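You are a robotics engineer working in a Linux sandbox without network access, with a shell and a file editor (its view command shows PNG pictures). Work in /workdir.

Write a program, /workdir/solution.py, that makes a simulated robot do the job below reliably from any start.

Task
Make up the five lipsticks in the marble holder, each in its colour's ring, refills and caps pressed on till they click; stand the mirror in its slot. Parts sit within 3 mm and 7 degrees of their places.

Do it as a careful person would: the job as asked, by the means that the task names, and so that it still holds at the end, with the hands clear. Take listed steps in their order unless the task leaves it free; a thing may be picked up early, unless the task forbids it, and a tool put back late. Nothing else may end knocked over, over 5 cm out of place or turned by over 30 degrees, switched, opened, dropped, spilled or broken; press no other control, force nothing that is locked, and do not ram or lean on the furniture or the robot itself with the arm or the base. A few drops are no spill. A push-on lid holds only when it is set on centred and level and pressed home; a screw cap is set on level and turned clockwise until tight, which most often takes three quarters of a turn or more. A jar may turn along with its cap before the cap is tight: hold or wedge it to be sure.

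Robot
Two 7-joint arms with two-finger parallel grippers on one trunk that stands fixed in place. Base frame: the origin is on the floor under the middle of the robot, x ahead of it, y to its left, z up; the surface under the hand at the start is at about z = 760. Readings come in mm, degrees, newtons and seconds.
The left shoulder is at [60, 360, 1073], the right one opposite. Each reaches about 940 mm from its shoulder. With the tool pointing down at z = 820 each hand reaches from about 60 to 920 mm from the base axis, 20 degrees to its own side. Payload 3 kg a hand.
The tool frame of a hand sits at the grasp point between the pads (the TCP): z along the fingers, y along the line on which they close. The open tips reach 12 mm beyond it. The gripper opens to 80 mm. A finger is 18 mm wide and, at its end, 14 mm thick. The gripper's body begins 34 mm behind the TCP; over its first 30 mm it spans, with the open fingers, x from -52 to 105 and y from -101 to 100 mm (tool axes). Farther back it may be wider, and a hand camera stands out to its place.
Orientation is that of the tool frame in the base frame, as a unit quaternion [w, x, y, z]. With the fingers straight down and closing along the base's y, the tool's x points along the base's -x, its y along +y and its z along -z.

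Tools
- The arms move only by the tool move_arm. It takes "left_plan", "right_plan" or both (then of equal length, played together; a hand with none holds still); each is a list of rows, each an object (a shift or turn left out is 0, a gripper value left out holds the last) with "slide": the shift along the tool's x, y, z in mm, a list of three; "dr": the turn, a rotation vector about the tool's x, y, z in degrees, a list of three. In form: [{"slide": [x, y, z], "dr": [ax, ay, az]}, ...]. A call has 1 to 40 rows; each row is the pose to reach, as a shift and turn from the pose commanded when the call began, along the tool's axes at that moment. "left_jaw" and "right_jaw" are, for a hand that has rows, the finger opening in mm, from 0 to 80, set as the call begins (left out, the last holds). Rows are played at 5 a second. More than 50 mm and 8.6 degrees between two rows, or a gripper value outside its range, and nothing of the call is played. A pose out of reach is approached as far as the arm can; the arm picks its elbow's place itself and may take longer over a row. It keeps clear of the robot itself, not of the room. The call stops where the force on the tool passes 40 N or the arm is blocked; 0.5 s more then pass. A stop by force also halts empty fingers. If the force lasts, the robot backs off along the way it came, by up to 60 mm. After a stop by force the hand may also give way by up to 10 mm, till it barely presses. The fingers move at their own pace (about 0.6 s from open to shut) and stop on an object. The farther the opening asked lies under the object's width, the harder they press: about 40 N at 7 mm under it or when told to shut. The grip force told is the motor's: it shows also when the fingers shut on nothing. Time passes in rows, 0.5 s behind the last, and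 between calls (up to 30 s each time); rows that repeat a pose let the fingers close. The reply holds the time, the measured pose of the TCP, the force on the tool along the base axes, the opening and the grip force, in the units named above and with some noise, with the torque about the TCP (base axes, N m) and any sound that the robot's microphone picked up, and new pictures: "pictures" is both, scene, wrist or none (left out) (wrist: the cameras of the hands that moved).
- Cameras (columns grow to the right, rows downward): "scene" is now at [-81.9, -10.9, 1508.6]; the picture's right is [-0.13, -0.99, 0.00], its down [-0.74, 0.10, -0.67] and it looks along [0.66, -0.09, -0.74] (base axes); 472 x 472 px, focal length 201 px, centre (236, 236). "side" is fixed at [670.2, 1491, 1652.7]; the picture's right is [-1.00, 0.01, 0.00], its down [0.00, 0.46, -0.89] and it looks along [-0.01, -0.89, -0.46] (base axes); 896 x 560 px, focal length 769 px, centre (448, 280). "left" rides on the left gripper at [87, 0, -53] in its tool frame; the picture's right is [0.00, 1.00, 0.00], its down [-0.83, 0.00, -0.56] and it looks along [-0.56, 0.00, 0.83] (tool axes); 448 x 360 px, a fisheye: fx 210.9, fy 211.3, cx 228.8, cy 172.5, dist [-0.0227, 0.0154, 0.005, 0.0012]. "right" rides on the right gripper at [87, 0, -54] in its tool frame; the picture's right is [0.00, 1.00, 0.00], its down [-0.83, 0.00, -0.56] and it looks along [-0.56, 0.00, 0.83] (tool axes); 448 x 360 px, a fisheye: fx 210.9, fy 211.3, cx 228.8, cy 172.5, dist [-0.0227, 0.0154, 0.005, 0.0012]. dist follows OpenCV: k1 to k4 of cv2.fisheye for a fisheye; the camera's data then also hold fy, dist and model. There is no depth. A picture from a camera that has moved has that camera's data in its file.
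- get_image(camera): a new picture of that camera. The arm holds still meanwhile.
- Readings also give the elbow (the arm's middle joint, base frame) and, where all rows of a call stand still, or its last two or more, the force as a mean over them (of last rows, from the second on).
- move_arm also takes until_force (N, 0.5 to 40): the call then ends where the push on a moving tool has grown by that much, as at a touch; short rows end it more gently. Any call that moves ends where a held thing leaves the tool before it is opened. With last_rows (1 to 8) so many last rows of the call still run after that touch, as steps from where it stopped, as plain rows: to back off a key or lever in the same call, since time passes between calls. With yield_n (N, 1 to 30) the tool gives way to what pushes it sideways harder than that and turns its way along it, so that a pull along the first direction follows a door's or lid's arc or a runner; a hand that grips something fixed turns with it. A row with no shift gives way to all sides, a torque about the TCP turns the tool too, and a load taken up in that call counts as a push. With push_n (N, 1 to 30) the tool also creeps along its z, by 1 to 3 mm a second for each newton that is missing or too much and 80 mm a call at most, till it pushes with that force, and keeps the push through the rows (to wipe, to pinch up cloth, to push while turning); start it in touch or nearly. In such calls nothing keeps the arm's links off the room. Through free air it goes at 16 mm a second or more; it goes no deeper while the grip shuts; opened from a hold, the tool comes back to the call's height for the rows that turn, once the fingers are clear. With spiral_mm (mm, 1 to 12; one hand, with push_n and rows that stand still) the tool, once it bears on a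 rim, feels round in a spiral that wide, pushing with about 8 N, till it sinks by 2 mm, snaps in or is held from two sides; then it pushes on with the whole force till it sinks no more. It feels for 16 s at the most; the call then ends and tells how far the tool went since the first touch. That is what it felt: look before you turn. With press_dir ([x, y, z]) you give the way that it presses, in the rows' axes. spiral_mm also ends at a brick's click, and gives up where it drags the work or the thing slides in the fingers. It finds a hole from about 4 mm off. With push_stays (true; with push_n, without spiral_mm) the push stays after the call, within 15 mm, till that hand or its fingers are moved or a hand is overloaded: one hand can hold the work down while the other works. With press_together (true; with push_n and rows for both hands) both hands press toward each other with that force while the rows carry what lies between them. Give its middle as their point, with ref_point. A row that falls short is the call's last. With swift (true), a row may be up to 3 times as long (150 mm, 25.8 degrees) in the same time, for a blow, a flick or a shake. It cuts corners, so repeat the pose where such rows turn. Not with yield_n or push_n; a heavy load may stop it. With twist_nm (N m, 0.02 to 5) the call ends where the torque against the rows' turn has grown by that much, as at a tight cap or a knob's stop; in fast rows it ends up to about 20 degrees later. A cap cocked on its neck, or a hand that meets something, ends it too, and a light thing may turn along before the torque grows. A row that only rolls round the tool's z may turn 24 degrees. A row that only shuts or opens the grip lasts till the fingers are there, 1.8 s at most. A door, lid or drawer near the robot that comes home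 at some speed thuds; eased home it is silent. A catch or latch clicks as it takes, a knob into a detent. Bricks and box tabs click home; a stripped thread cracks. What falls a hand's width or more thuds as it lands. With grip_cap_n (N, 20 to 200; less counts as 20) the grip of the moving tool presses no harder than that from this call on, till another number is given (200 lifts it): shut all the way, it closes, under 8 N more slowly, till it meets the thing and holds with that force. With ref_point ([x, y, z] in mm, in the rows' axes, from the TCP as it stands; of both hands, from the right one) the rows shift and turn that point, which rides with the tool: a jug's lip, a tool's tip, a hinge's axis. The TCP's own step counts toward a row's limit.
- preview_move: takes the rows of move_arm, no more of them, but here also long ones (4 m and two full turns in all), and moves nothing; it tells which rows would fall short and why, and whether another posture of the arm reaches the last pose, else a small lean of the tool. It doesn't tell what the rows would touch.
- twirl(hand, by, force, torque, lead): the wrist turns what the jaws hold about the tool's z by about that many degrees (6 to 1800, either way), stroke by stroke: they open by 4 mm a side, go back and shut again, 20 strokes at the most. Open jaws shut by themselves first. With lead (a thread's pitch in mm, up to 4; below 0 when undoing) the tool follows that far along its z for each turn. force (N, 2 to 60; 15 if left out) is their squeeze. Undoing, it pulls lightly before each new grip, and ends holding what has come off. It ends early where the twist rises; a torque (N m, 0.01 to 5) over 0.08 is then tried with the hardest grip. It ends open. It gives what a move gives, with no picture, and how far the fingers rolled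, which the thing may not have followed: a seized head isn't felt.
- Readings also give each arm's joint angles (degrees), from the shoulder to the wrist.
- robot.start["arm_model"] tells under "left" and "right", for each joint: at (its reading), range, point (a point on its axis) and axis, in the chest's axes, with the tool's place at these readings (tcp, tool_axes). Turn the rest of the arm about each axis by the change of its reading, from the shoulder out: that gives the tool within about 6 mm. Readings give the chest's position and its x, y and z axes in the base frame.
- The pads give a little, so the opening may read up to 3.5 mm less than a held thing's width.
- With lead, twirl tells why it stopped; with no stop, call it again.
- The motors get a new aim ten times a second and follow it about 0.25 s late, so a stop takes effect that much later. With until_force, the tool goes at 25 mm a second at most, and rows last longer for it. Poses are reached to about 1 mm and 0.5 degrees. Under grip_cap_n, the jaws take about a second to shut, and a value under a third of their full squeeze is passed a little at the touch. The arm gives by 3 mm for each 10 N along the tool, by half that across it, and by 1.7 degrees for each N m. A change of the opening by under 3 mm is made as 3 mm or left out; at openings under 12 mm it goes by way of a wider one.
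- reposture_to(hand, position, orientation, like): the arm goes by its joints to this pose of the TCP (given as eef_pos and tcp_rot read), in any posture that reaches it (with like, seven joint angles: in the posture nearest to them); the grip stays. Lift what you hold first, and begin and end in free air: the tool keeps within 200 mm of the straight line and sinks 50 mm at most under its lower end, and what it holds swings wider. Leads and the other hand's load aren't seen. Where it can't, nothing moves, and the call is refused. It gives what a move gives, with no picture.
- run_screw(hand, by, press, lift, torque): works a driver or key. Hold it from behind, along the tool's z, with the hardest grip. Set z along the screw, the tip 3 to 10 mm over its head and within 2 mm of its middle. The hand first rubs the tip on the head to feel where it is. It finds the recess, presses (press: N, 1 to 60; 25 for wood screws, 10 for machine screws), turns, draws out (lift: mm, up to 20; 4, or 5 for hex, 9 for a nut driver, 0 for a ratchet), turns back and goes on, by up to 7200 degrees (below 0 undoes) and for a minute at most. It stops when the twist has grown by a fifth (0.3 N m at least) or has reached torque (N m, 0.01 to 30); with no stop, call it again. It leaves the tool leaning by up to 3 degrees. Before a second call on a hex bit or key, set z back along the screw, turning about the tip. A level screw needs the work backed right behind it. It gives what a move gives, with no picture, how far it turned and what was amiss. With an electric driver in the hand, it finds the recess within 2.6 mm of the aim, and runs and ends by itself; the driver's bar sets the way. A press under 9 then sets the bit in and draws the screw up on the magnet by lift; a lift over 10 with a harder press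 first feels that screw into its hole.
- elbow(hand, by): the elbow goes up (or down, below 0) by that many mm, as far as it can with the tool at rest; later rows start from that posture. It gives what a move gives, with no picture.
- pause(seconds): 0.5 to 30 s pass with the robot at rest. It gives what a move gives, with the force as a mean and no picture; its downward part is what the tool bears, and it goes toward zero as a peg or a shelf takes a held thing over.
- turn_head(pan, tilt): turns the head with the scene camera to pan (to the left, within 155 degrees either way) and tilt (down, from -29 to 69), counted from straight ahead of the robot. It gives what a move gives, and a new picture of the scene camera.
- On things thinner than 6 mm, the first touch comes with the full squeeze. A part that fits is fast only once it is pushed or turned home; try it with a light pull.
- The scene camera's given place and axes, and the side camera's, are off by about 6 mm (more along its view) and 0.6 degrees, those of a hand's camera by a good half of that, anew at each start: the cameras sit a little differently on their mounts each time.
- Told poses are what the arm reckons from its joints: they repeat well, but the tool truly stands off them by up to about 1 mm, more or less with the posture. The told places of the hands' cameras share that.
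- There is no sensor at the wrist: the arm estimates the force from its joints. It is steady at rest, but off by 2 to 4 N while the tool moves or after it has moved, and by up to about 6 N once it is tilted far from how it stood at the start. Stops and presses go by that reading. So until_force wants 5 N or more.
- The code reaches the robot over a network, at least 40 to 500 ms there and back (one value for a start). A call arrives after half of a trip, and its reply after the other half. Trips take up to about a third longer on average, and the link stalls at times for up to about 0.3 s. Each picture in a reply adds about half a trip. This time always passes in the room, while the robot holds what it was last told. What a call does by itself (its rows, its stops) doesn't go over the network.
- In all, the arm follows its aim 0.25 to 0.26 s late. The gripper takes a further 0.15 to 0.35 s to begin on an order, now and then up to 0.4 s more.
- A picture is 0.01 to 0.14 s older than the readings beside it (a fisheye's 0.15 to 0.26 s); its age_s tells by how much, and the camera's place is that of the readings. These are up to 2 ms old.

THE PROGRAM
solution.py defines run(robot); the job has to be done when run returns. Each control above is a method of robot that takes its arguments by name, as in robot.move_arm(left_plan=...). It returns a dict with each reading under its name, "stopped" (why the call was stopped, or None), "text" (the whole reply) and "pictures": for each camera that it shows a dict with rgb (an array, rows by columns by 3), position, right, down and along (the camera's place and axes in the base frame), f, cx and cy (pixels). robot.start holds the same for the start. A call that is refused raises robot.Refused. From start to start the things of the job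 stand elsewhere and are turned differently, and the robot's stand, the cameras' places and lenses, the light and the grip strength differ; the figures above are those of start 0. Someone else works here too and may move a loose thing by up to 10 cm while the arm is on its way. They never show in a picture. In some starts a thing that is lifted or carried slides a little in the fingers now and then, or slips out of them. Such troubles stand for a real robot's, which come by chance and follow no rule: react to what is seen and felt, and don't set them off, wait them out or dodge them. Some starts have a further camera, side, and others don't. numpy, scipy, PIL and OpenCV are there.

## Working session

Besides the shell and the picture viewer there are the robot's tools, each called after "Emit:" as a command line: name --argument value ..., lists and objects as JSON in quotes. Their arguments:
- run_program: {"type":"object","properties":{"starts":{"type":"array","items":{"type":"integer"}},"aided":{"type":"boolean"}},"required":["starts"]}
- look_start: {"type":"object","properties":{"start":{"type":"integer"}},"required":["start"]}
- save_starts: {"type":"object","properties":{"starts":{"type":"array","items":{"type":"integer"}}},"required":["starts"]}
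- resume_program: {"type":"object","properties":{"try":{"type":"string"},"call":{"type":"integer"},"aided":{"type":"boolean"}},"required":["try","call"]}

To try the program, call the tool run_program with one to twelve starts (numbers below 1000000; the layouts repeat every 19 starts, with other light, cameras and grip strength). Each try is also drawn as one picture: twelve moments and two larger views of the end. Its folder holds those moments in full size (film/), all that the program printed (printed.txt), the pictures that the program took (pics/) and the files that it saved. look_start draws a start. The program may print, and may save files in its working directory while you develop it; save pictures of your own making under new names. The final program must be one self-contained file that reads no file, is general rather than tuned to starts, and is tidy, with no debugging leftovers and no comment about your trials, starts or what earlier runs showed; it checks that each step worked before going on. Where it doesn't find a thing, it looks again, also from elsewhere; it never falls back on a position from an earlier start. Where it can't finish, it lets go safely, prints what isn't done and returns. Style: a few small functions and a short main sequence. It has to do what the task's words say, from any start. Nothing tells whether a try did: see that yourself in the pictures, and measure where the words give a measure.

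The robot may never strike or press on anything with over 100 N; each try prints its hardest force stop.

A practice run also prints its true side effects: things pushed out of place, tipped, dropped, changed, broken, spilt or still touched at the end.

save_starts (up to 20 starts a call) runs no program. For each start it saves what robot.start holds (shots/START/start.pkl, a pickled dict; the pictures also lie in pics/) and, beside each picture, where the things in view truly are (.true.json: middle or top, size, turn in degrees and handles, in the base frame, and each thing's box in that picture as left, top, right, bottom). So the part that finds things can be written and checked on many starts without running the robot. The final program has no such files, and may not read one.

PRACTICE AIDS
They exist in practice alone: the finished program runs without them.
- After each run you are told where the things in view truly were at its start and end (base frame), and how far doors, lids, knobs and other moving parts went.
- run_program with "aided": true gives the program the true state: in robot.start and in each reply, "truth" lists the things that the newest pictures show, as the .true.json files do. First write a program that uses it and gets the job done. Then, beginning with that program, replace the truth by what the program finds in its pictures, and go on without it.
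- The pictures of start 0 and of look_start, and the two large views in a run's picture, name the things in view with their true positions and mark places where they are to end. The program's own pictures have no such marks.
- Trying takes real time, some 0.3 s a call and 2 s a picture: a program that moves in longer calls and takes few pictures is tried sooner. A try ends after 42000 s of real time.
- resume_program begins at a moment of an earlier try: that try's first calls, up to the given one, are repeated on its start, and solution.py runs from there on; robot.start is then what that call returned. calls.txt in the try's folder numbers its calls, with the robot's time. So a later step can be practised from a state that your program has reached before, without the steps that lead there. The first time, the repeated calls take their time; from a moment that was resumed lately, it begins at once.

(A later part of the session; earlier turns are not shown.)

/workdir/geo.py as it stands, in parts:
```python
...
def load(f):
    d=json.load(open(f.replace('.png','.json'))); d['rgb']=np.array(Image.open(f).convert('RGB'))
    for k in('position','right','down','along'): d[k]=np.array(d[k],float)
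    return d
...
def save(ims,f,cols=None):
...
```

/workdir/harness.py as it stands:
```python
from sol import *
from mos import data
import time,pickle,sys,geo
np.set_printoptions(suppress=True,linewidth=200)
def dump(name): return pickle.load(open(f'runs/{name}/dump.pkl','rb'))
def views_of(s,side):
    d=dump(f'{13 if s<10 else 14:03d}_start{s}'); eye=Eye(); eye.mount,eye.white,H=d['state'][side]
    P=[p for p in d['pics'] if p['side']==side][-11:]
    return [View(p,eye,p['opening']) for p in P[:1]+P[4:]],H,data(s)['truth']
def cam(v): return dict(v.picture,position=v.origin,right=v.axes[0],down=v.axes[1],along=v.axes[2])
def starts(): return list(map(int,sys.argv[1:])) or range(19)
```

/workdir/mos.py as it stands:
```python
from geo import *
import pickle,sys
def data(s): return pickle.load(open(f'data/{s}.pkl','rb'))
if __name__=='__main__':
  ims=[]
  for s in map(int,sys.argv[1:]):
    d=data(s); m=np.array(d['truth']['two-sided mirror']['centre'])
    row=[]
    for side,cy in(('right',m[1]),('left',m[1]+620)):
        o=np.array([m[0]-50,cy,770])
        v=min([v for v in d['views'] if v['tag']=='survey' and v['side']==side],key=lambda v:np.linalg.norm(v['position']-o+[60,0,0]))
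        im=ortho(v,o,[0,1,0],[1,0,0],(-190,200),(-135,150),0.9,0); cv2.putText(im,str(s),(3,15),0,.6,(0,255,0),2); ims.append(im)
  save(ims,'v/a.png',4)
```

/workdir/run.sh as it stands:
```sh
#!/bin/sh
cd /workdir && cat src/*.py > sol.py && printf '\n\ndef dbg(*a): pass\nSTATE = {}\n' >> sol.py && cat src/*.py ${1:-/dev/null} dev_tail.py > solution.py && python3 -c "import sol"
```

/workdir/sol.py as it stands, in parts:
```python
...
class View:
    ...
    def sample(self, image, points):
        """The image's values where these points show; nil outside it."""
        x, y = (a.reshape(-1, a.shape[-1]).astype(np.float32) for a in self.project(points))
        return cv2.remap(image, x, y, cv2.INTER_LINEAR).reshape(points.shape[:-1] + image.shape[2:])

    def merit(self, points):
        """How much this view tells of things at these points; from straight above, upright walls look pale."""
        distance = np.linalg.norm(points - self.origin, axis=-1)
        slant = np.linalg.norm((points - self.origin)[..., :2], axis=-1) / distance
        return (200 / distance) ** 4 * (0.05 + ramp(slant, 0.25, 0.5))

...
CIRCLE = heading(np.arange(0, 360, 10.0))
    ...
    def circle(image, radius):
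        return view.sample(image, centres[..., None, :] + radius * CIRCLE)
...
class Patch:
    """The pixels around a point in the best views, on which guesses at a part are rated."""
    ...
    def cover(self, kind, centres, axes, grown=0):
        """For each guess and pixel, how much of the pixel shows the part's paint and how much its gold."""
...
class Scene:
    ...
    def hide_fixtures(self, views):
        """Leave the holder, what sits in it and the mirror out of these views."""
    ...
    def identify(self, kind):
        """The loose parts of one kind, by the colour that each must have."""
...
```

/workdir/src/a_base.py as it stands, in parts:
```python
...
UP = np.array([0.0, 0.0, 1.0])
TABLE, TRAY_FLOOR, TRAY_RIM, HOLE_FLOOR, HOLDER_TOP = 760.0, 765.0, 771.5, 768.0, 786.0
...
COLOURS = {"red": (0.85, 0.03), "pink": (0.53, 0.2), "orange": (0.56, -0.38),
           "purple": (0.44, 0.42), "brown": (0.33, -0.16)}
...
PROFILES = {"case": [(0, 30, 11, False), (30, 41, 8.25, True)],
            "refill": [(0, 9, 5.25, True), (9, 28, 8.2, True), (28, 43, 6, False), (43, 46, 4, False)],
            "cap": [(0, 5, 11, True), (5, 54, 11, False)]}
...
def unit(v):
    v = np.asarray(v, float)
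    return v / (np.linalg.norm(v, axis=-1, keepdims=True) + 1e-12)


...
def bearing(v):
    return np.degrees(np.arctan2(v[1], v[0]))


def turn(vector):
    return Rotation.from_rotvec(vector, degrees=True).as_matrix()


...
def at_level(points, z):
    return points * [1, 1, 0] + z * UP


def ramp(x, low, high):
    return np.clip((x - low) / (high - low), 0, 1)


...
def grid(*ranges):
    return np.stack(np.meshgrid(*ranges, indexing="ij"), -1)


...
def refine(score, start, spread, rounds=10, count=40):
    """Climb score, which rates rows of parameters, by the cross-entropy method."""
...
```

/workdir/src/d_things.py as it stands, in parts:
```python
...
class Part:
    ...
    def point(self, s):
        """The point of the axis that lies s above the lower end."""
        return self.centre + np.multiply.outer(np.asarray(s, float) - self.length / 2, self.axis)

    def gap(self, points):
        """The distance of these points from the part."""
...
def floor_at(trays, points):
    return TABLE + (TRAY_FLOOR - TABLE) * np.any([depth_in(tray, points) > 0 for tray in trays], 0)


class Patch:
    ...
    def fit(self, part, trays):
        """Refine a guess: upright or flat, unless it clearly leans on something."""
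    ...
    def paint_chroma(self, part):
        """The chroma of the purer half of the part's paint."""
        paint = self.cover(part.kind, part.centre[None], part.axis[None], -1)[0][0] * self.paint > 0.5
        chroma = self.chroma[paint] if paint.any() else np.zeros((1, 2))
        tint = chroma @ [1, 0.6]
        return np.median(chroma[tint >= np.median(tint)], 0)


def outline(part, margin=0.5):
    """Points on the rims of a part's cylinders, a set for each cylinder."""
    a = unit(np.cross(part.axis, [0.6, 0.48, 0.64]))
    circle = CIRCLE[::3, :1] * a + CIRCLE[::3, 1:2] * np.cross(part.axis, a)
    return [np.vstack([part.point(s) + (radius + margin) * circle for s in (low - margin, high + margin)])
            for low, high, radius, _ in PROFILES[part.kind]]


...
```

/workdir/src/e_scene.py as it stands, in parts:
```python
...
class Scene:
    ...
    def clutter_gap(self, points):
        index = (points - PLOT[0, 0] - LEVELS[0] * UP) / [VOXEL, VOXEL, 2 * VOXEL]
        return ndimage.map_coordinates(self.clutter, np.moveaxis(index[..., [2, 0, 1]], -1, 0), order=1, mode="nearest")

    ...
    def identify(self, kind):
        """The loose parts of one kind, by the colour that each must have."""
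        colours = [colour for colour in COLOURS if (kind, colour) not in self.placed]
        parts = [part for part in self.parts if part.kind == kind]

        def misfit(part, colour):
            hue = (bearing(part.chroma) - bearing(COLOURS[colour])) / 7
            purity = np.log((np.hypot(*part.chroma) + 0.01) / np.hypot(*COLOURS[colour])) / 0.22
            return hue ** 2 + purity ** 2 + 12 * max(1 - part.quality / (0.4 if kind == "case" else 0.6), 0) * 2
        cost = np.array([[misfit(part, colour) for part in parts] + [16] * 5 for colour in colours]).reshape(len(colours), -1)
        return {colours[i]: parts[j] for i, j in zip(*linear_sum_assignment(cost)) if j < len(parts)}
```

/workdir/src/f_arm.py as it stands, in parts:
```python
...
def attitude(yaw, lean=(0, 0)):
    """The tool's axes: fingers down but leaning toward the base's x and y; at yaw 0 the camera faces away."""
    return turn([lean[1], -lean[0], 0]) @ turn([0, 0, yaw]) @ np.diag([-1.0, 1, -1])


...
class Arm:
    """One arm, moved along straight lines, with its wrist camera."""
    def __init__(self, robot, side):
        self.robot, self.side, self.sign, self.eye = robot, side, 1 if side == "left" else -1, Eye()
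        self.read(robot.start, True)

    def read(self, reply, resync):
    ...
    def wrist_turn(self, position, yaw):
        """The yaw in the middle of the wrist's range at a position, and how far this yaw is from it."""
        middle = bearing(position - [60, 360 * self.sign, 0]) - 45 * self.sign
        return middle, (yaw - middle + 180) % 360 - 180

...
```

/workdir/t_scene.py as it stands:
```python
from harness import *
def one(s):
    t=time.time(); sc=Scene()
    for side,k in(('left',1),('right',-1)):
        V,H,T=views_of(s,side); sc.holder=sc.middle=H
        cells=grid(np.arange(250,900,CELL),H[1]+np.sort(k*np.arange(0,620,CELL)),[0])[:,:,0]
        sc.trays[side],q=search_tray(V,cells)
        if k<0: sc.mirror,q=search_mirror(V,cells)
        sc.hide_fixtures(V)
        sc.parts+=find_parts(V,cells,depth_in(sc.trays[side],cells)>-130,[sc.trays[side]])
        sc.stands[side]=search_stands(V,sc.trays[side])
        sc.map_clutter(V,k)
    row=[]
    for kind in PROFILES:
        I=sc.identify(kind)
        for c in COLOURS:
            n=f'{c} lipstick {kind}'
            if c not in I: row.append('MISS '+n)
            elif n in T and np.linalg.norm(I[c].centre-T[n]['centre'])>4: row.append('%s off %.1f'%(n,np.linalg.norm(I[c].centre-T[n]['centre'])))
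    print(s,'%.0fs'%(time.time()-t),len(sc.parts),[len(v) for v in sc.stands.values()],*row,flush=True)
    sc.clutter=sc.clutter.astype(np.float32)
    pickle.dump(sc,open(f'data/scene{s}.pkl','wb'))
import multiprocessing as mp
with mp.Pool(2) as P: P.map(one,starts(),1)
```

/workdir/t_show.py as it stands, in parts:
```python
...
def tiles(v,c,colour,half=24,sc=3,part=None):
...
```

View /workdir/v/a.png

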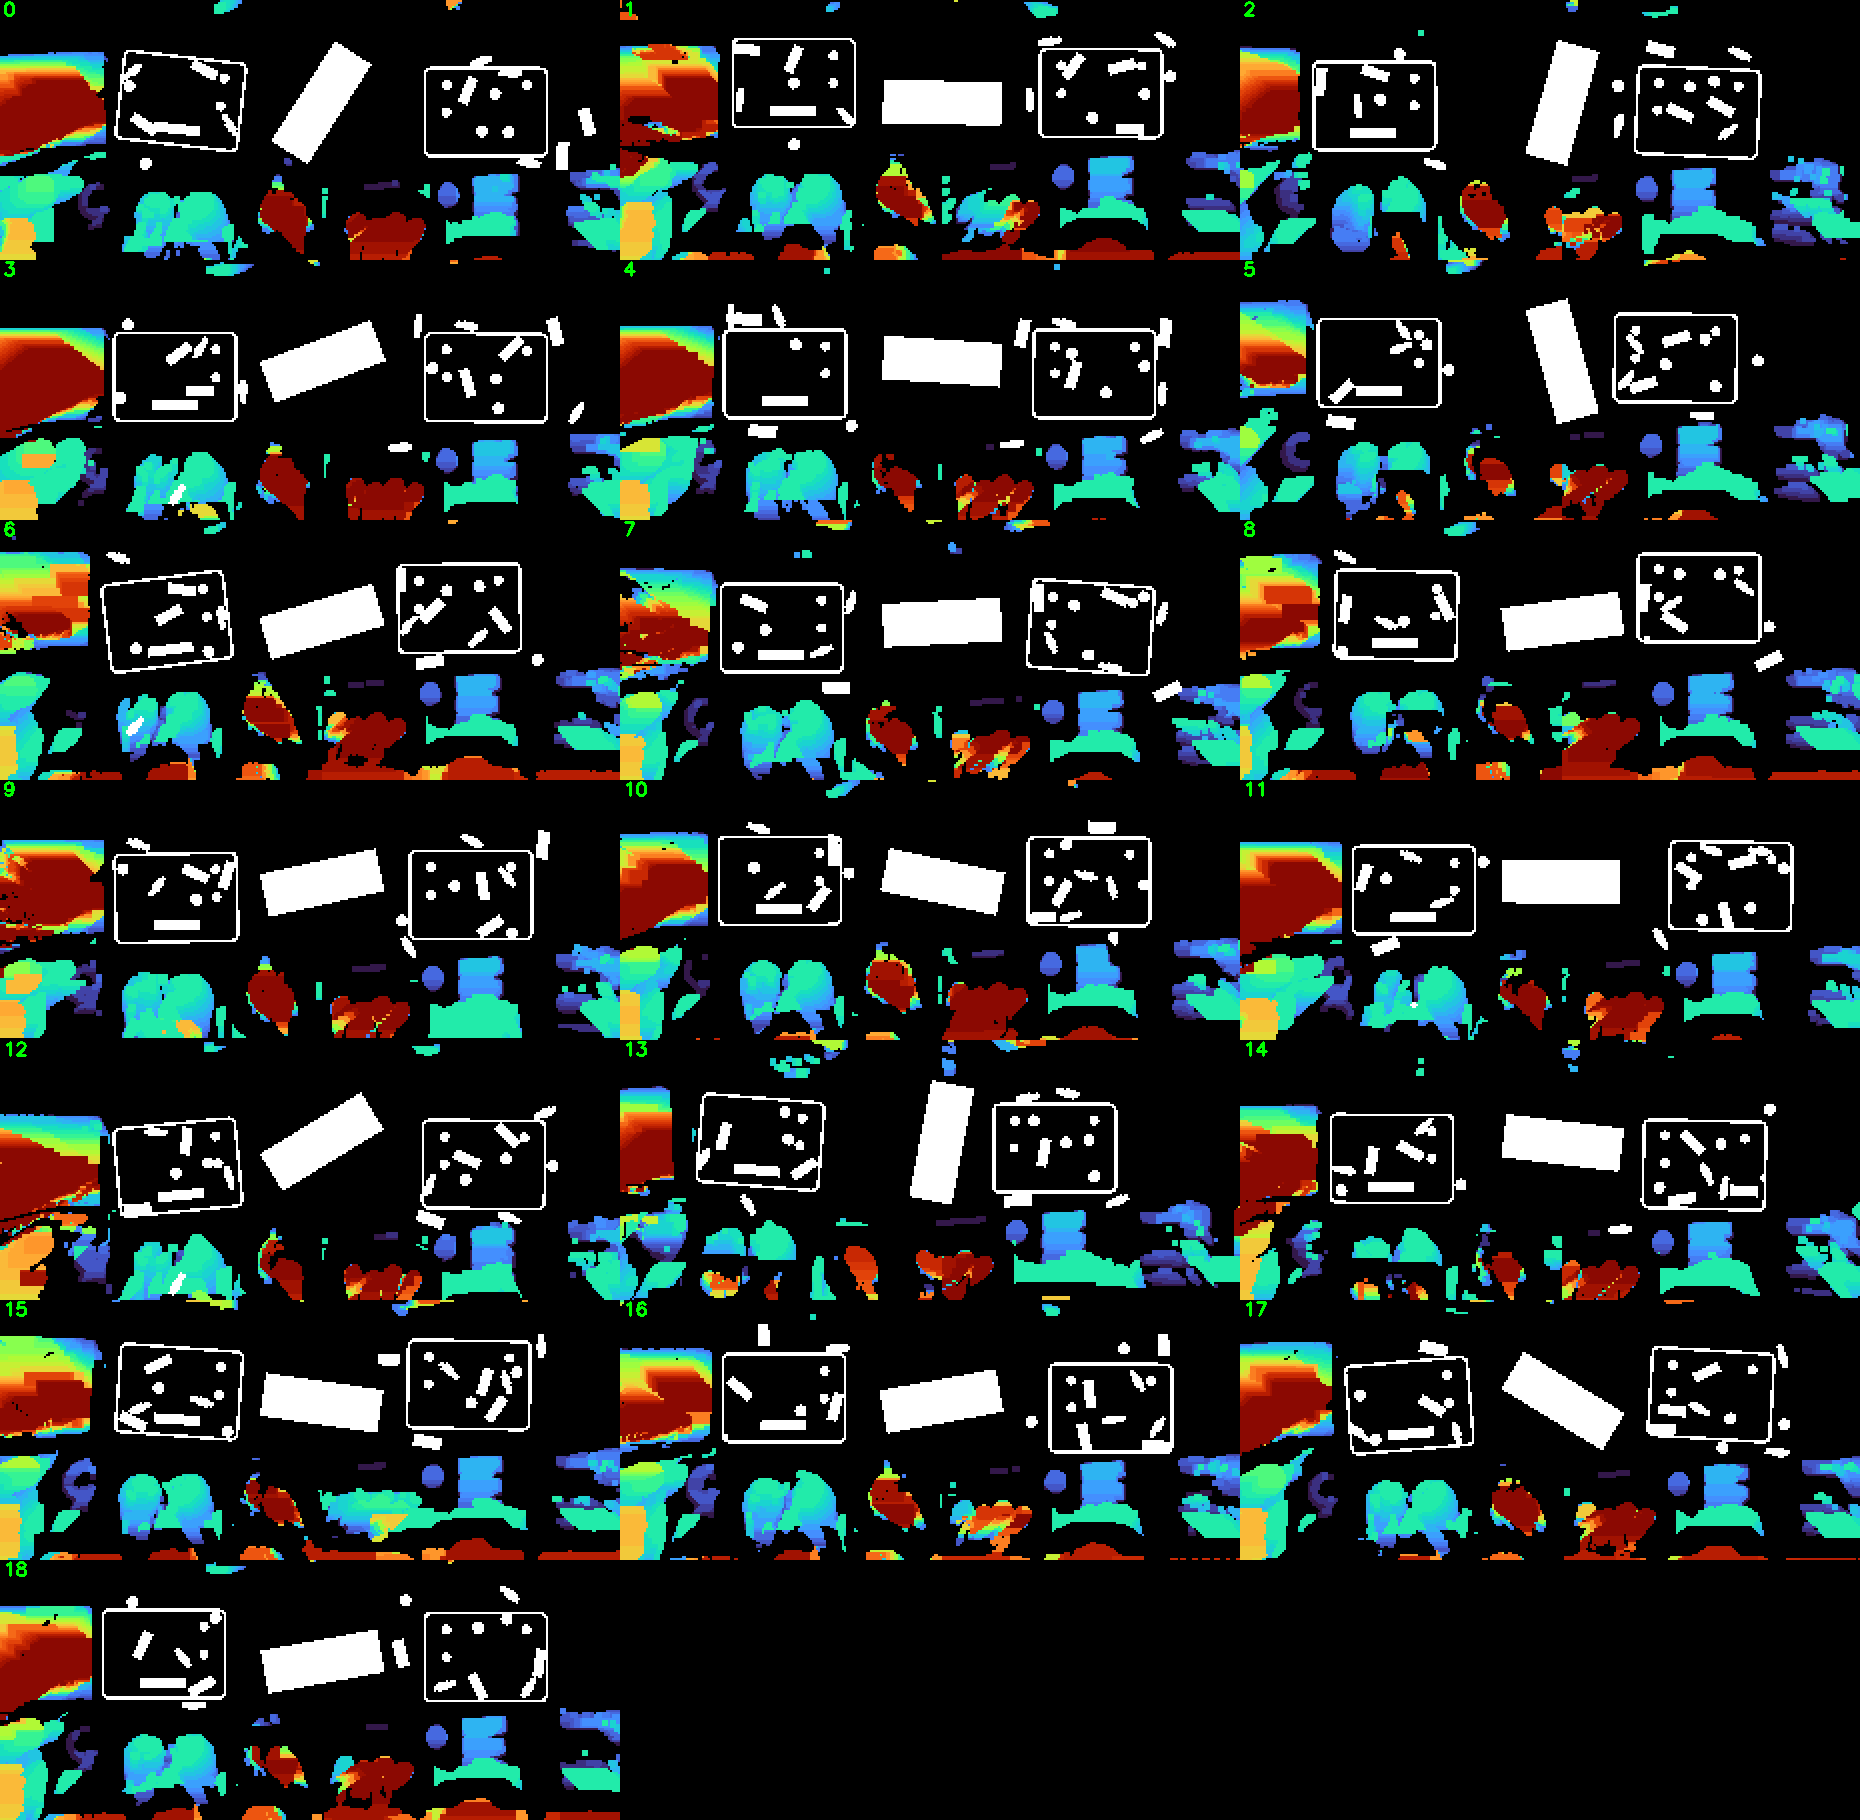

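```bash
cd /workdir && export OMP_NUM_THREADS=1 OPENBLAS_NUM_THREADS=1 && cat > t_x.py <<'E'
from harness import *
from t_show import tiles
R={}; ims=[]
for s in range(19):
    sc=pickle.load(open(f'data/scene{s}.pkl','rb')); VV={k:views_of(s,k)[0] for k in('left','right')}; T=data(s)['truth']
    for kind in PROFILES:
        I=sc.identify(kind)
        for c in('orange','brown'):
            n=f'{c} lipstick {kind}'
            p=min([p for p in sc.parts if p.kind==kind],key=lambda p:np.linalg.norm(p.centre-T[n]['centre'])) if n in T else I[c]
            V=VV['left' if p.centre[1]>sc.holder[1] else 'right']; sc.hide_fixtures(V)
            P=Patch(V,p.colour,p.centre,1.5,most=8); m=P.cover(kind,p.centre[None],p.axis[None],-1)[0][0]*P.paint>.5
            ch=P.chroma[m]; t=ch@[1,.6]; mag=np.hypot(*ch.T)
            f=[np.hypot(*p.chroma),np.percentile(mag,50),np.percentile(mag,85),np.percentile(mag,95),np.percentile(ch[:,0],90),bearing(np.median(ch[mag>np.percentile(mag,70)],0))]
            R.setdefault((kind,c),[]).append(f)
            if kind=='case' and s in(18,16,17,2):
                for v in sorted([v for v in V if v.sample(v.valid,p.centre[None])>0],key=lambda v:-v.merit(p.centre))[:6]: ims.append(tiles(v,p.centre,c,half=18,sc=4)[0])
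                ims+=[ims[0]*0]*(-len(ims)%6)
for k in PROFILES:
    o,b=np.array(R[k,'orange']),np.array(R[k,'brown'])
    print(k,'orange',o.min(0).round(2),np.median(o,0).round(2),'brown',np.median(b,0).round(2),b.max(0).round(2),'min diff',(o-b).min(0).round(2),(o-b).max(0).round(2))
print(np.array(R['case','orange'])[18].round(2),np.array(R['case','brown'])[18].round(2))
geo.save(ims,'v/a.png',12)
E
python3 t_x.py
```

```text
case orange [  0.53   0.45   0.62   0.66   0.53 -38.9 ] [  0.56   0.51   0.65   0.71   0.55 -33.6 ] brown [  0.29   0.26   0.36   0.46   0.31 -34.18] [  0.5    0.48   0.54   0.59   0.43 -27.57] min diff [ 0.06 -0.    0.1   0.1   0.15 -5.45] [ 0.38  0.34  0.37  0.32  0.29 10.47]
refill orange [  0.64   0.6    0.71   0.75   0.59 -38.89] [  0.71   0.67   0.77   0.8    0.63 -36.4 ] brown [  0.42   0.38   0.47   0.49   0.41 -28.83] [  0.5    0.46   0.53   0.56   0.46 -22.69] min diff [  0.16   0.15   0.2    0.19   0.15 -13.11] [ 0.37  0.38  0.37  0.38  0.25 -2.7 ]
cap orange [  0.68   0.61   0.72   0.77   0.6  -41.46] [  0.74   0.68   0.79   0.83   0.64 -38.23] brown [  0.42   0.37   0.46   0.49   0.42 -26.36] [  0.48   0.41   0.49   0.53   0.44 -23.14] min diff [  0.23   0.23   0.26   0.26   0.16 -15.37] [ 0.4   0.39  0.4   0.39  0.26 -9.  ]
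[  0.54   0.47   0.62   0.66   0.54 -32.67] [  0.49   0.47   0.52   0.57   0.39 -43.14]
```

View /workdir/v/a.png

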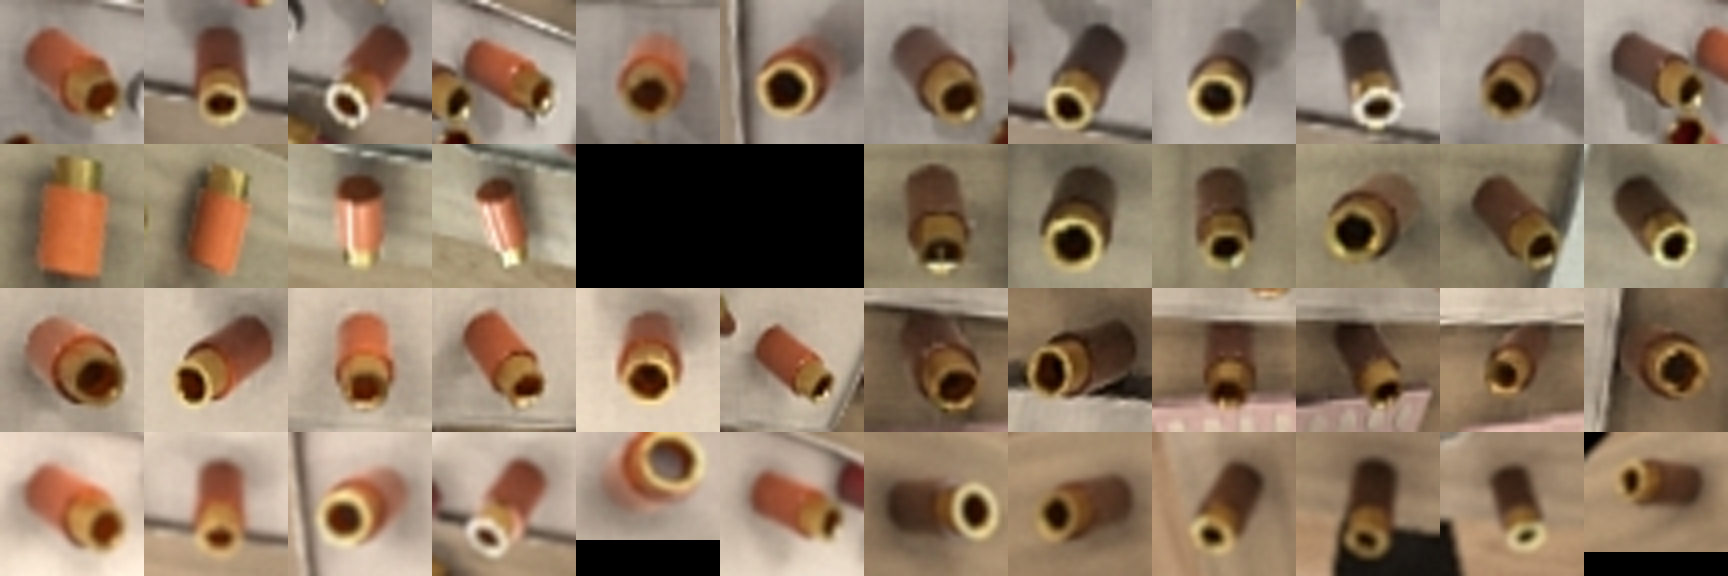

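```bash
cd /workdir && export OMP_NUM_THREADS=1 OPENBLAS_NUM_THREADS=1 && python3 - <<'E'
s=open('src/d_things.py').read()
old=s[s.index('        """The chroma of the purer half'):s.index("def outline")]
new='''        """The chroma of the reddest fifth of the part's paint, which mirrors its surroundings least."""
        paint = self.cover(part.kind, part.centre[None], part.axis[None], -1)[0][0] * self.paint > 0.5
        chroma = self.chroma[paint] if paint.any() else np.zeros((1, 2))
        return np.median(chroma[chroma[:, 0] >= np.percentile(chroma[:, 0], 80)], 0)


'''
s=s.replace(old,new)
open('src/d_things.py','w').write(s)
s=open('src/e_scene.py').read()
old=s[s.index("        def misfit"):s.index("        return {colours[i]")]
new='''        def misfit(part, colour):
            hue = (bearing(part.chroma) - bearing(COLOURS[colour])) / 9
            purity = np.log(max(part.chroma[0], 0.01) / (COLOURS[colour][0] + 0.04)) / 0.16
            doubt = max(1 - part.quality / (0.4 if abs(part.axis[2]) > 0.9 else 0.6), 0)
            return hue ** 2 + purity ** 2 + 25 * doubt
        cost = [[misfit(part, colour) for part in parts] + [18] * 5 for colour in colours]
'''
s=s.replace(old,new)
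open('src/e_scene.py','w').write(s)
E
cat > src/g_plan.py <<'E'


# ---------------------------------------------------------------- planning

def mirrored(points):
    return np.vstack([points, np.multiply(points, [1, -1, 1])])


# The hand's outline in the tool frame; a finger's y counts from its pad.
FINGER = np.vstack([grid([-9, -4.5, 0, 4.5, 9], [0, 3.5, 7, 10.5, 14], [12]).reshape(-1, 3),
                    grid([-9, 9], [0, 7], [5, -2, -9, -17, -25]).reshape(-1, 3),
                    [(x, y, z) for x in (-9, 0, 9) for y, z in ((14, 6), (14, -1), (14, -8), (21, -16), (28, -25))]])
BODY = np.vstack([[(k * x, y, z) for x, z in ((0, -35), (15, -35), (23, -55), (30, -75)) for k in (-1, 1) if x or k > 0
                   for y in np.linspace(-101, 101, 25)],
                  grid([-52, -44, -36, -28], [-16, -8, 0, 8, 16], [-44]).reshape(-1, 3),
                  [(x, y, z) for x, z in ((50, -74), (63, -68), (75, -60), (84, -54), (93, -48), (99, -57), (105, -66),
                                          (96, -86), (-52, -64), (-52, -84)) for y in (-14, 0, 14)],
                  grid([-25, 25], [-101, 101], [-100]).reshape(-1, 3),
                  np.vstack([52 * CIRCLE[::3] - z * UP for z in range(107, 300, 30)])])
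WRIST = np.vstack([68 * CIRCLE[::3] + z * UP for z in (-45, 0, 45)])
PAD = grid([-9, 9], [0], [-8, 12]).reshape(-1, 3)
# The stretch of each part that takes a grip, and the height that parts the giving fingers from the taking ones.
GRIPS = {"case": (0, 30, 20), "refill": (9, 28, 18), "cap": (0, 54, 28)}


@dataclass
class Grasp:
    position: np.ndarray
    axes: np.ndarray
    opening: float
    score: float


def in_base(positions, axes, local):
    return positions[..., None, :] + local @ np.swapaxes(axes, -1, -2)


def fingers(openings):
    return mirrored(FINGER) + np.multiply.outer(openings, mirrored(0 * FINGER + [0, 0.5, 0]))


def body_room(scene, arm, positions, axes):
    """For each pose, the room left around the gripper's body, its camera and the wrist."""
    points = in_base(positions, axes, BODY)
    joint = positions - 210 * axes[..., 2]
    wrist = (joint + 88 * unit(at_level(arm.shoulder - joint, 0)))[..., None, :] + WRIST
    known = np.minimum(scene.gap(points), points[..., 2] - TRAY_FLOOR).min(-1)
    return np.minimum(known, scene.clutter_gap(np.concatenate([points, wrist], -2)).min(-1) - 2) - 3


def finger_room(scene, positions, axes, openings, without=None):
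    points = in_base(positions, axes, fingers(openings))
    floor = points[..., 2] - floor_at(scene.trays.values(), positions)[..., None]
    return np.minimum.reduce([scene.gap(points, without), scene.clutter_gap(points) + 3, floor + 0.7]).min(-1)


def grasp_poses(part, rows):
    """Tool poses for rows of: spin about the part's axis, pitch from along it, height on it, offset across it."""
    first = unit(np.cross(part.axis, [0, 1, 0] if abs(part.axis[2]) > 0.9 else UP))
    spun = np.column_stack([first, np.cross(part.axis, first), part.axis]) @ turn(rows[:, :1] * UP)
    axes = spun @ turn(rows[:, 1:2] * [0, 1, 0]) @ attitude(0)
    return part.point(rows[:, 2]) + rows[:, 3:4] * spun[..., 0], axes


def grip_score(arm, part, use, rows, banned):
    """How good these grips are in free air, for a part that is to go 'in', be 'passed' on or be 'moved'."""
    positions, axes = grasp_poses(part, rows)
    low, high, split = GRIPS[part.kind]
    line = (part.point(np.arange(low + 0.5, high)) - positions[:, None]) @ axes
    bite = ramp(np.minimum(9 - abs(line[..., 0]), 10 - abs(line[..., 2] - 2)), -2, 4).sum(-1)
    pad = (in_base(positions, axes, PAD) - part.point(0)) @ part.axis
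    lean = np.degrees(np.arccos(np.clip(-axes[:, 2, 2], -1, 1)))
    twist = abs(arm.wrist_turn(part.centre, bearing(-axes[..., 0].T))[1])
    excess = [lean - 32, twist + 0.8 * lean - 150, 10 * (1.5 - bite)]
    if use == "in":
        excess += [abs(rows[:, 1]) - 24, 5 * (abs(rows[:, 3]) - 0.5), 5 * (split - pad.min(-1)), 5 * (5 - bite)]
    if use == "passed":
        excess += [rows[:, 1] + 88, -160 - rows[:, 1], 5 * (pad.max(-1) - split + 1), 5 * (3.5 - bite)]
    repeats = sum(np.einsum("nij,ij->n", axes, other) > 2.94 for other in banned)
    return 1.5 * np.log(np.clip(bite, 0.1, 12) / 12) - (lean / 25) ** 2 - (twist / 170) ** 4 - 10 * repeats \
        - 2 * np.maximum(excess, 0).sum(0)


def room_score(scene, arm, part, rows):
    """How clear of other things the hand stays as it comes to these grips and shuts."""
    positions, axes = grasp_poses(part, rows)
    play = np.clip(rows[:, 4], 1, 6)
    near = np.minimum.reduce([finger_room(scene, positions, axes, 0 * play + 2 * part.radius, part)] +
                             [finger_room(scene, positions - back * axes[..., 2], axes, 2 * (part.radius + play), part)
                              for back in (0, 8, 18)])
    wide = np.minimum(*(body_room(scene, arm, positions - back * axes[..., 2], axes) for back in (0, 20)))
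    return -risk(near / 1.3) - risk(wide / 4) - risk(play / 1.3) - 0.02 * abs(rows[:, 4] - play)


def risk(room):
    return 4 * np.exp(-np.maximum(room, 0)) + 8 * np.maximum(-room, 0)


def plan_grasp(scene, arm, part, use, banned=()):
    """The best grasp of a part for a use; a score above -6 or so makes it worth a try."""
    rng = np.random.default_rng(0)
    pitch, offset = {"in": ((-24, 24), 0.5), "passed": ((-160, -88), 14), "moved": ((-180, 180), 14)}[use]
    rows = rng.uniform([0, pitch[0], -5, -offset, 1.5], [360, pitch[1], part.length + 5, offset, 5], (60000, 5))
    rows = rows[grasp_poses(part, rows)[1][:, 2, 2] < -0.84][:8000]
    grip = grip_score(arm, part, use, rows, banned)
    rows = rows[grip > -6][:350]
    if not len(rows):
        return Grasp(part.centre, attitude(0), 0, -np.inf)

    def score(rows):
        return grip_score(arm, part, use, rows, banned) + room_score(scene, arm, part, rows)
    row, best = max((refine(score, start, [5, 4, 2, min(offset, 1.5), 0.7], 9, 20)
                     for start in rows[np.argsort(-score(rows))[:3]]), key=lambda fit: fit[1])
    positions, axes = grasp_poses(part, row[None])
    return Grasp(positions[0], axes[0], 2 * (part.radius + np.clip(row[4], 1, 6)), best)
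E
python3 - <<'E'
s=open('/workdir/src/f_arm.py').read()
s=s.replace("        self.read(robot.start, True)\n","        self.shoulder = np.array([60, 360 * self.sign, 1073.0])\n        self.read(robot.start, True)\n")
s=s.replace("bearing(position - [60, 360 * self.sign, 0])","bearing(position - self.shoulder)")
open('/workdir/src/f_arm.py','w').write(s)
E
cat > t_plan.py <<'E'
from harness import *
class R: start={f'{s}_{k}':v for s in('left','right') for k,v in dict(tcp_rot=[0,0,1,0],opening=80,eef_pos=[0,0,0],contact_force=[0,0,0]).items()}
ARMS={s:Arm(R,s) for s in('left','right')}
def desc(sc,arm,p,g):
    return '%.1f(l%.0f f%.1f b%.0f w%.0f)'%(g.score,np.degrees(np.arccos(-g.axes[2,2])),finger_room(sc,g.position[None],g.axes[None],np.array([g.opening]),p)[0],body_room(sc,arm,g.position[None],g.axes[None])[0],g.opening-2*p.radius)
def one(s):
    t=time.time(); sc=pickle.load(open(f'data/scene{s}.pkl','rb')); row=[]; n=0
    for kind in PROFILES:
        I=sc.identify(kind)
        while I:
            G={}
            for c,p in I.items():
                arm=ARMS['left' if p.centre[1]>sc.middle[1] else 'right']
                G[c]=plan_grasp(sc,arm,p,'in' if p.axis[2]>.9 else 'passed'),arm; n+=1
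                if G[c][0].score>-3: break
            c=max(G,key=lambda c:G[c][0].score); g,arm=G[c]; p=I.pop(c)
            if g.score<-3.5:
                m=plan_grasp(sc,arm,p,'moved'); n+=1
                row.append(f"{c[:3]}-{kind}{'^' if p.axis[2]>.9 else ''} {desc(sc,arm,p,g)}"+(f' mv {desc(sc,arm,p,m)}' if m.score<-3 else ' mv ok'))
            sc.parts.remove(p); sc.placed.append((kind,c))
    print(s,'%.1fs/plan'%((time.time()-t)/n),*row,sep='; ',flush=True)
if __name__=='__main__':
  import multiprocessing as mp
  with mp.Pool(2) as P: P.map(one,starts(),1)
E
./run.sh tmp_main.py; python3 t_scene.py | sort -n | awk 'NF>5'; time python3 t_plan.py | sort -n
```

```text
0 17s 15 [3, 2] purple lipstick cap off 4.8
10 16s 15 [3, 2] orange lipstick case off 5.0
11 17s 16 [3, 2] pink lipstick cap off 4.4
13 16s 15 [3, 2] red lipstick refill off 4.1
15 17s 15 [3, 2] pink lipstick cap off 5.3
18 15s 15 [3, 2] pink lipstick refill off 4.0
0; 0.5s/plan; pur-refill -5.8(l5 f0.3 b12 w8) mv ok; bro-refill -14.5(l4 f-1.5 b12 w7) mv -11.2(l8 f-0.2 b3 w7); pin-refill -17.1(l5 f-1.7 b5 w8) mv -16.2(l11 f-1.7 b8 w9); ora-refill -inf(l0 f-3.1 b-3 w-16) mv ok; ora-cap -14.0(l19 f2.3 b-0 w9) mv ok; pin-cap -inf(l0 f-0.3 b7 w-22) mv ok; pur-cap -inf(l0 f-0.3 b-32 w-22) mv -12.4(l14 f3.0 b-4 w7)
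1; 0.5s/plan; pur-refill -4.6(l5 f1.5 b12 w3) mv -4.8(l6 f0.6 b12 w2); bro-refill -10.9(l5 f-0.6 b9 w8) mv -8.8(l9 f-0.4 b8 w8); ora-refill -85.3(l31 f-3.4 b-25 w2) mv -86.7(l24 f-0.2 b-36 w2); red-refill -inf(l0 f-3.1 b-2 w-16) mv -3.4(l8 f2.1 b12 w6); pin-refill -inf(l0 f-3.1 b-18 w-16) mv -45.1(l31 f-1.6 b-12 w7)
2; 0.5s/plan; pin-refill -6.4(l1 f0.2 b12 w2) mv ok; red-refill -inf(l0 f-3.1 b-13 w-16) mv -8.1(l22 f1.6 b1 w4); pur-refill -inf(l0 f-3.1 b12 w-16) mv ok; ora-cap -6.4(l29 f1.1 b3 w2) mv -5.9(l29 f1.8 b7 w8); pin-cap -98.4(l28 f0.4 b-32 w2) mv -49.0(l32 f0.8 b-19 w3)
3; 0.6s/plan; pur-case^ -12.4(l27 f14.4 b-0 w12) mv -3.4(l28 f6.7 b3 w12); pur-refill -11.8(l2 f-0.9 b11 w7) mv ok; red-refill -13.3(l10 f-0.9 b9 w10) mv -13.0(l10 f-0.4 b7 w8); bro-refill -15.5(l2 f-1.6 b12 w7) mv -15.4(l2 f-1.6 b12 w11); ora-refill -56.9(l3 f-7.8 b2 w3) mv -3.1(l12 f1.9 b12 w8); pin-refill -inf(l0 f-3.1 b3 w-16) mv -4.9(l15 f2.1 b3 w9); pin-cap -13.3(l19 f0.4 b-2 w2) mv ok
4; 0.4s/plan; pur-refill -9.7(l9 f-0.7 b12 w8) mv -5.0(l16 f1.1 b12 w7); pin-refill -15.5(l1 f-1.6 b12 w7) mv -5.5(l19 f1.1 b8 w7); red-refill -inf(l0 f-3.1 b12 w-16) mv ok; ora-refill -inf(l0 f-3.1 b-14 w-16) mv -22.3(l8 f-2.2 b9 w6); pur-cap -42.1(l19 f1.1 b-17 w7) mv -43.5(l15 f-1.6 b-12 w12)
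5; 0.4s/plan; bro-refill -7.7(l8 f0.4 b7 w6) mv ok; red-refill -8.8(l5 f4.4 b-2 w8) mv ok; pin-refill -16.0(l1 f-1.6 b12 w7) mv -14.7(l5 f-0.8 b12 w12); pur-refill -98.7(l21 f-4.5 b-18 w7) mv -37.8(l29 f-1.9 b-6 w4); ora-refill -inf(l0 f-3.1 b2 w-16) mv ok; pur-cap -13.7(l23 f1.5 b-2 w3) mv -5.3(l6 f2.2 b5 w8); pin-cap -16.9(l9 f-0.3 b-3 w8) mv -11.8(l12 f2.5 b-3 w7); ora-cap -inf(l0 f-0.3 b12 w-22) mv ok; bro-cap -inf(l0 f-0.3 b11 w-22) mv ok
6; 0.5s/plan; ora-refill -6.2(l5 f0.0 b12 w8) mv -3.4(l4 f1.4 b12 w8); bro-refill -7.1(l11 f0.5 b5 w3) mv -3.3(l4 f1.7 b10 w9); pin-refill -14.9(l4 f0.8 b-3 w8) mv ok; pur-cap -7.6(l25 f0.7 b2 w7) mv ok; red-cap -inf(l0 f-0.3 b1 w-22) mv -3.9(l9 f2.2 b3 w9)
7; 0.6s/plan; pin-refill -6.5(l17 f1.0 b4 w4) mv -4.4(l17 f2.0 b4 w7); ora-refill -17.0(l19 f-1.5 b5 w5) mv -15.4(l19 f-1.5 b6 w7); pur-refill -inf(l0 f-3.1 b12 w-16) mv -3.7(l17 f1.9 b12 w7); bro-cap -9.4(l17 f0.6 b1 w2) mv ok; pur-cap -16.8(l9 f1.6 b-1 w11) mv ok; red-cap -34.6(l29 f-2.0 b-5 w8) mv -4.3(l24 f3.2 b1 w12); pin-cap -inf(l0 f-0.3 b-12 w-22) mv ok
8; 0.6s/plan; pin-refill -3.6(l14 f2.1 b12 w7) mv ok; red-refill -27.7(l1 f-1.4 b-4 w5) mv -9.8(l14 f2.0 b-2 w9); ora-refill -46.7(l15 f0.8 b-19 w10) mv -5.3(l31 f2.2 b5 w4); bro-refill -inf(l0 f-3.1 b12 w-16) mv ok; pin-cap -48.6(l32 f-1.9 b-12 w4) mv -45.9(l28 f-0.2 b-15 w3); bro-cap -inf(l0 f-0.3 b-3 w-22) mv ok
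9; 0.7s/plan; ora-refill -4.9(l14 f1.9 b6 w5) mv ok; bro-refill -14.5(l0 f-1.5 b12 w7) mv -3.6(l5 f2.3 b12 w6); pin-refill -15.3(l9 f-1.5 b12 w12) mv -3.2(l16 f1.7 b12 w7); bro-cap -inf(l0 f-0.3 b4 w-22) mv ok
10; 0.6s/plan; ora-refill -16.6(l8 f-1.7 b12 w7) mv -14.5(l10 f-1.5 b12 w7); red-refill -26.0(l23 f-0.8 b-4 w2) mv -13.9(l26 f1.0 b-3 w9); pin-refill -inf(l0 f-3.1 b4 w-16) mv -3.2(l14 f2.0 b6 w7); bro-cap -7.9(l18 f-0.4 b12 w7) mv -8.5(l19 f-0.3 b12 w7); pin-cap -9.0(l25 f0.7 b1 w4) mv ok; red-cap -inf(l0 f-0.3 b12 w-22) mv ok
11; 0.6s/plan; pin-refill -9.6(l5 f-0.4 b12 w6) mv ok; ora-refill -24.7(l23 f-0.9 b-4 w3) mv ok; pur-cap -41.7(l24 f-1.1 b-11 w7) mv -30.5(l25 f0.7 b-9 w2); pin-cap -80.2(l30 f-0.6 b-31 w2) mv -12.7(l32 f0.9 b-0 w2); red-cap -inf(l0 f-0.3 b12 w-22) mv ok
12; 0.6s/plan; red-refill -5.2(l14 f0.6 b8 w9) mv -3.1(l21 f2.2 b9 w10); bro-refill -7.2(l1 f0.8 b2 w11) mv ok; ora-refill -26.8(l15 f0.7 b-1 w4) mv ok; pin-refill -59.2(l29 f-4.4 b-9 w2) mv -52.7(l31 f-2.7 b-11 w2); pin-cap -11.7(l6 f9.8 b0 w8) mv ok; pur-cap -28.6(l11 f4.0 b-12 w8) mv -15.6(l18 f2.3 b-5 w9); ora-cap -30.4(l28 f-1.3 b-6 w5) mv -12.5(l21 f-0.9 b6 w7)
13; 0.5s/plan; pur-refill -4.4(l1 f1.4 b12 w4) mv -4.1(l3 f2.0 b12 w6); ora-refill -13.8(l6 f2.5 b-4 w6) mv -12.6(l12 f3.0 b-4 w9); pin-refill -16.4(l13 f-1.7 b12 w5) mv -16.0(l15 f-1.6 b12 w7); red-refill -38.8(l20 f0.1 b-14 w3) mv -29.9(l32 f0.1 b-8 w4); bro-refill -inf(l0 f-3.1 b-30 w-16) mv -12.3(l27 f-0.5 b5 w7); bro-cap -10.9(l7 f-0.7 b3 w8) mv -6.5(l6 f1.5 b0 w7); pin-cap -11.0(l6 f6.4 b-3 w11) mv ok
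14; 0.5s/plan; pin-case^ -3.7(l18 f12.3 b3 w8) mv ok; pur-refill -26.4(l2 f-2.6 b1 w5) mv -8.1(l15 f0.1 b7 w8); ora-cap -3.6(l0 f2.9 b5 w6) mv ok; pin-cap -inf(l0 f-0.3 b12 w-22) mv -5.4(l23 f1.7 b4 w5)
15; 0.5s/plan; pur-refill -18.1(l4 f-1.7 b8 w2) mv ok; pin-refill -55.2(l1 f-1.5 b-15 w2) mv -4.8(l23 f1.4 b12 w7); red-refill -70.2(l14 f-8.6 b-2 w12) mv -5.0(l15 f2.0 b4 w4); ora-refill -inf(l0 f-3.1 b-3 w-16) mv ok; pin-cap -4.9(l5 f7.5 b1 w10) mv -4.3(l8 f3.4 b1 w8); pur-cap -inf(l0 f-0.3 b-22 w-22) mv -6.3(l10 f4.6 b-0 w8)
16; 0.5s/plan; red-refill^ -3.6(l17 f10.4 b3 w11) mv -3.5(l13 f11.1 b3 w9); bro-refill -4.1(l12 f1.1 b11 w12) mv ok; pin-refill -7.2(l9 f3.7 b2 w10) mv ok; ora-refill -15.3(l8 f-1.0 b2 w5) mv -11.8(l5 f-1.1 b12 w6); pin-cap -inf(l0 f-0.3 b-52 w-22) mv ok
17; 0.6s/plan; pur-refill -6.5(l16 f0.3 b10 w6) mv -4.7(l20 f1.4 b12 w8); red-refill -11.4(l3 f2.7 b-3 w6) mv ok; bro-refill -17.2(l2 f-1.8 b12 w8) mv ok; ora-refill -77.5(l12 f1.0 b-28 w9) mv -6.7(l19 f2.2 b-0 w9); pur-cap -6.9(l16 f0.2 b8 w4) mv -6.4(l18 f1.1 b9 w3); pin-cap -11.1(l5 f6.5 b-3 w11) mv -12.6(l13 f3.4 b-3 w11)
18; 0.4s/plan; bro-refill -4.3(l17 f1.8 b8 w5) mv ok; red-refill -61.2(l28 f-3.5 b-13 w2) mv -55.1(l27 f-2.3 b-14 w2); pin-refill -inf(l0 f-3.1 b12 w-16) mv ok; ora-refill -inf(l0 f-3.1 b-2 w-16) mv -12.3(l24 f1.6 b-3 w9); pur-refill -inf(l0 f-3.1 b12 w-16) mv ok; pur-cap -14.4(l11 f4.3 b-5 w7) mv ok; red-cap -15.8(l3 f7.8 b-6 w8) mv ok
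real	2m54.192s
user	5m39.037s
sys	0m0.710s
```

```bash
cd /workdir && export OMP_NUM_THREADS=1 OPENBLAS_NUM_THREADS=1 && cat > t_hard.py <<'E'
from harness import *
L="""0 brown refill;0 pink refill;0 purple cap;1 brown refill;1 orange refill;1 pink refill;2 red refill;2 pink cap;3 red refill;3 brown refill;4 orange refill;4 purple cap;5 pink refill;5 purple refill;5 pink cap;7 orange refill;8 red refill;8 pink cap;10 orange refill;10 red refill;10 brown cap;11 purple cap;11 pink cap;12 pink refill;12 purple cap;12 orange cap;13 orange refill;13 pink refill;13 red refill;13 brown refill;14 purple refill;16 orange refill;17 pink cap;17 orange refill;18 red refill;18 orange refill"""
ims=[]
for item in L.split(';'):
    s,c,k=item.split(); s=int(s); sc=pickle.load(open(f'data/scene{s}.pkl','rb')); p=sc.identify(k)[c]
    V=views_of(s,'left' if p.centre[1]>sc.middle[1] else 'right')[0]
    v=min([v for v in V if v.sample(v.valid,p.centre+60*CIRCLE).mean()>.9] or V,key=lambda v:np.linalg.norm((v.origin-p.centre)[:2]))
    cells=p.centre+grid(np.arange(-105,105,.7),np.arange(-105,105,.7),[0])[:,:,0]
    im=v.sample(v.picture['rgb'],at_level(cells,770)); cv2.circle(im,(150,150),3,(0,255,0),-1); cv2.putText(im,item,(3,15),0,.55,(0,255,0),2); ims.append(im)
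geo.save(ims,'v/a.png',6)
E
python3 t_hard.py
```

```text
(no output)
```

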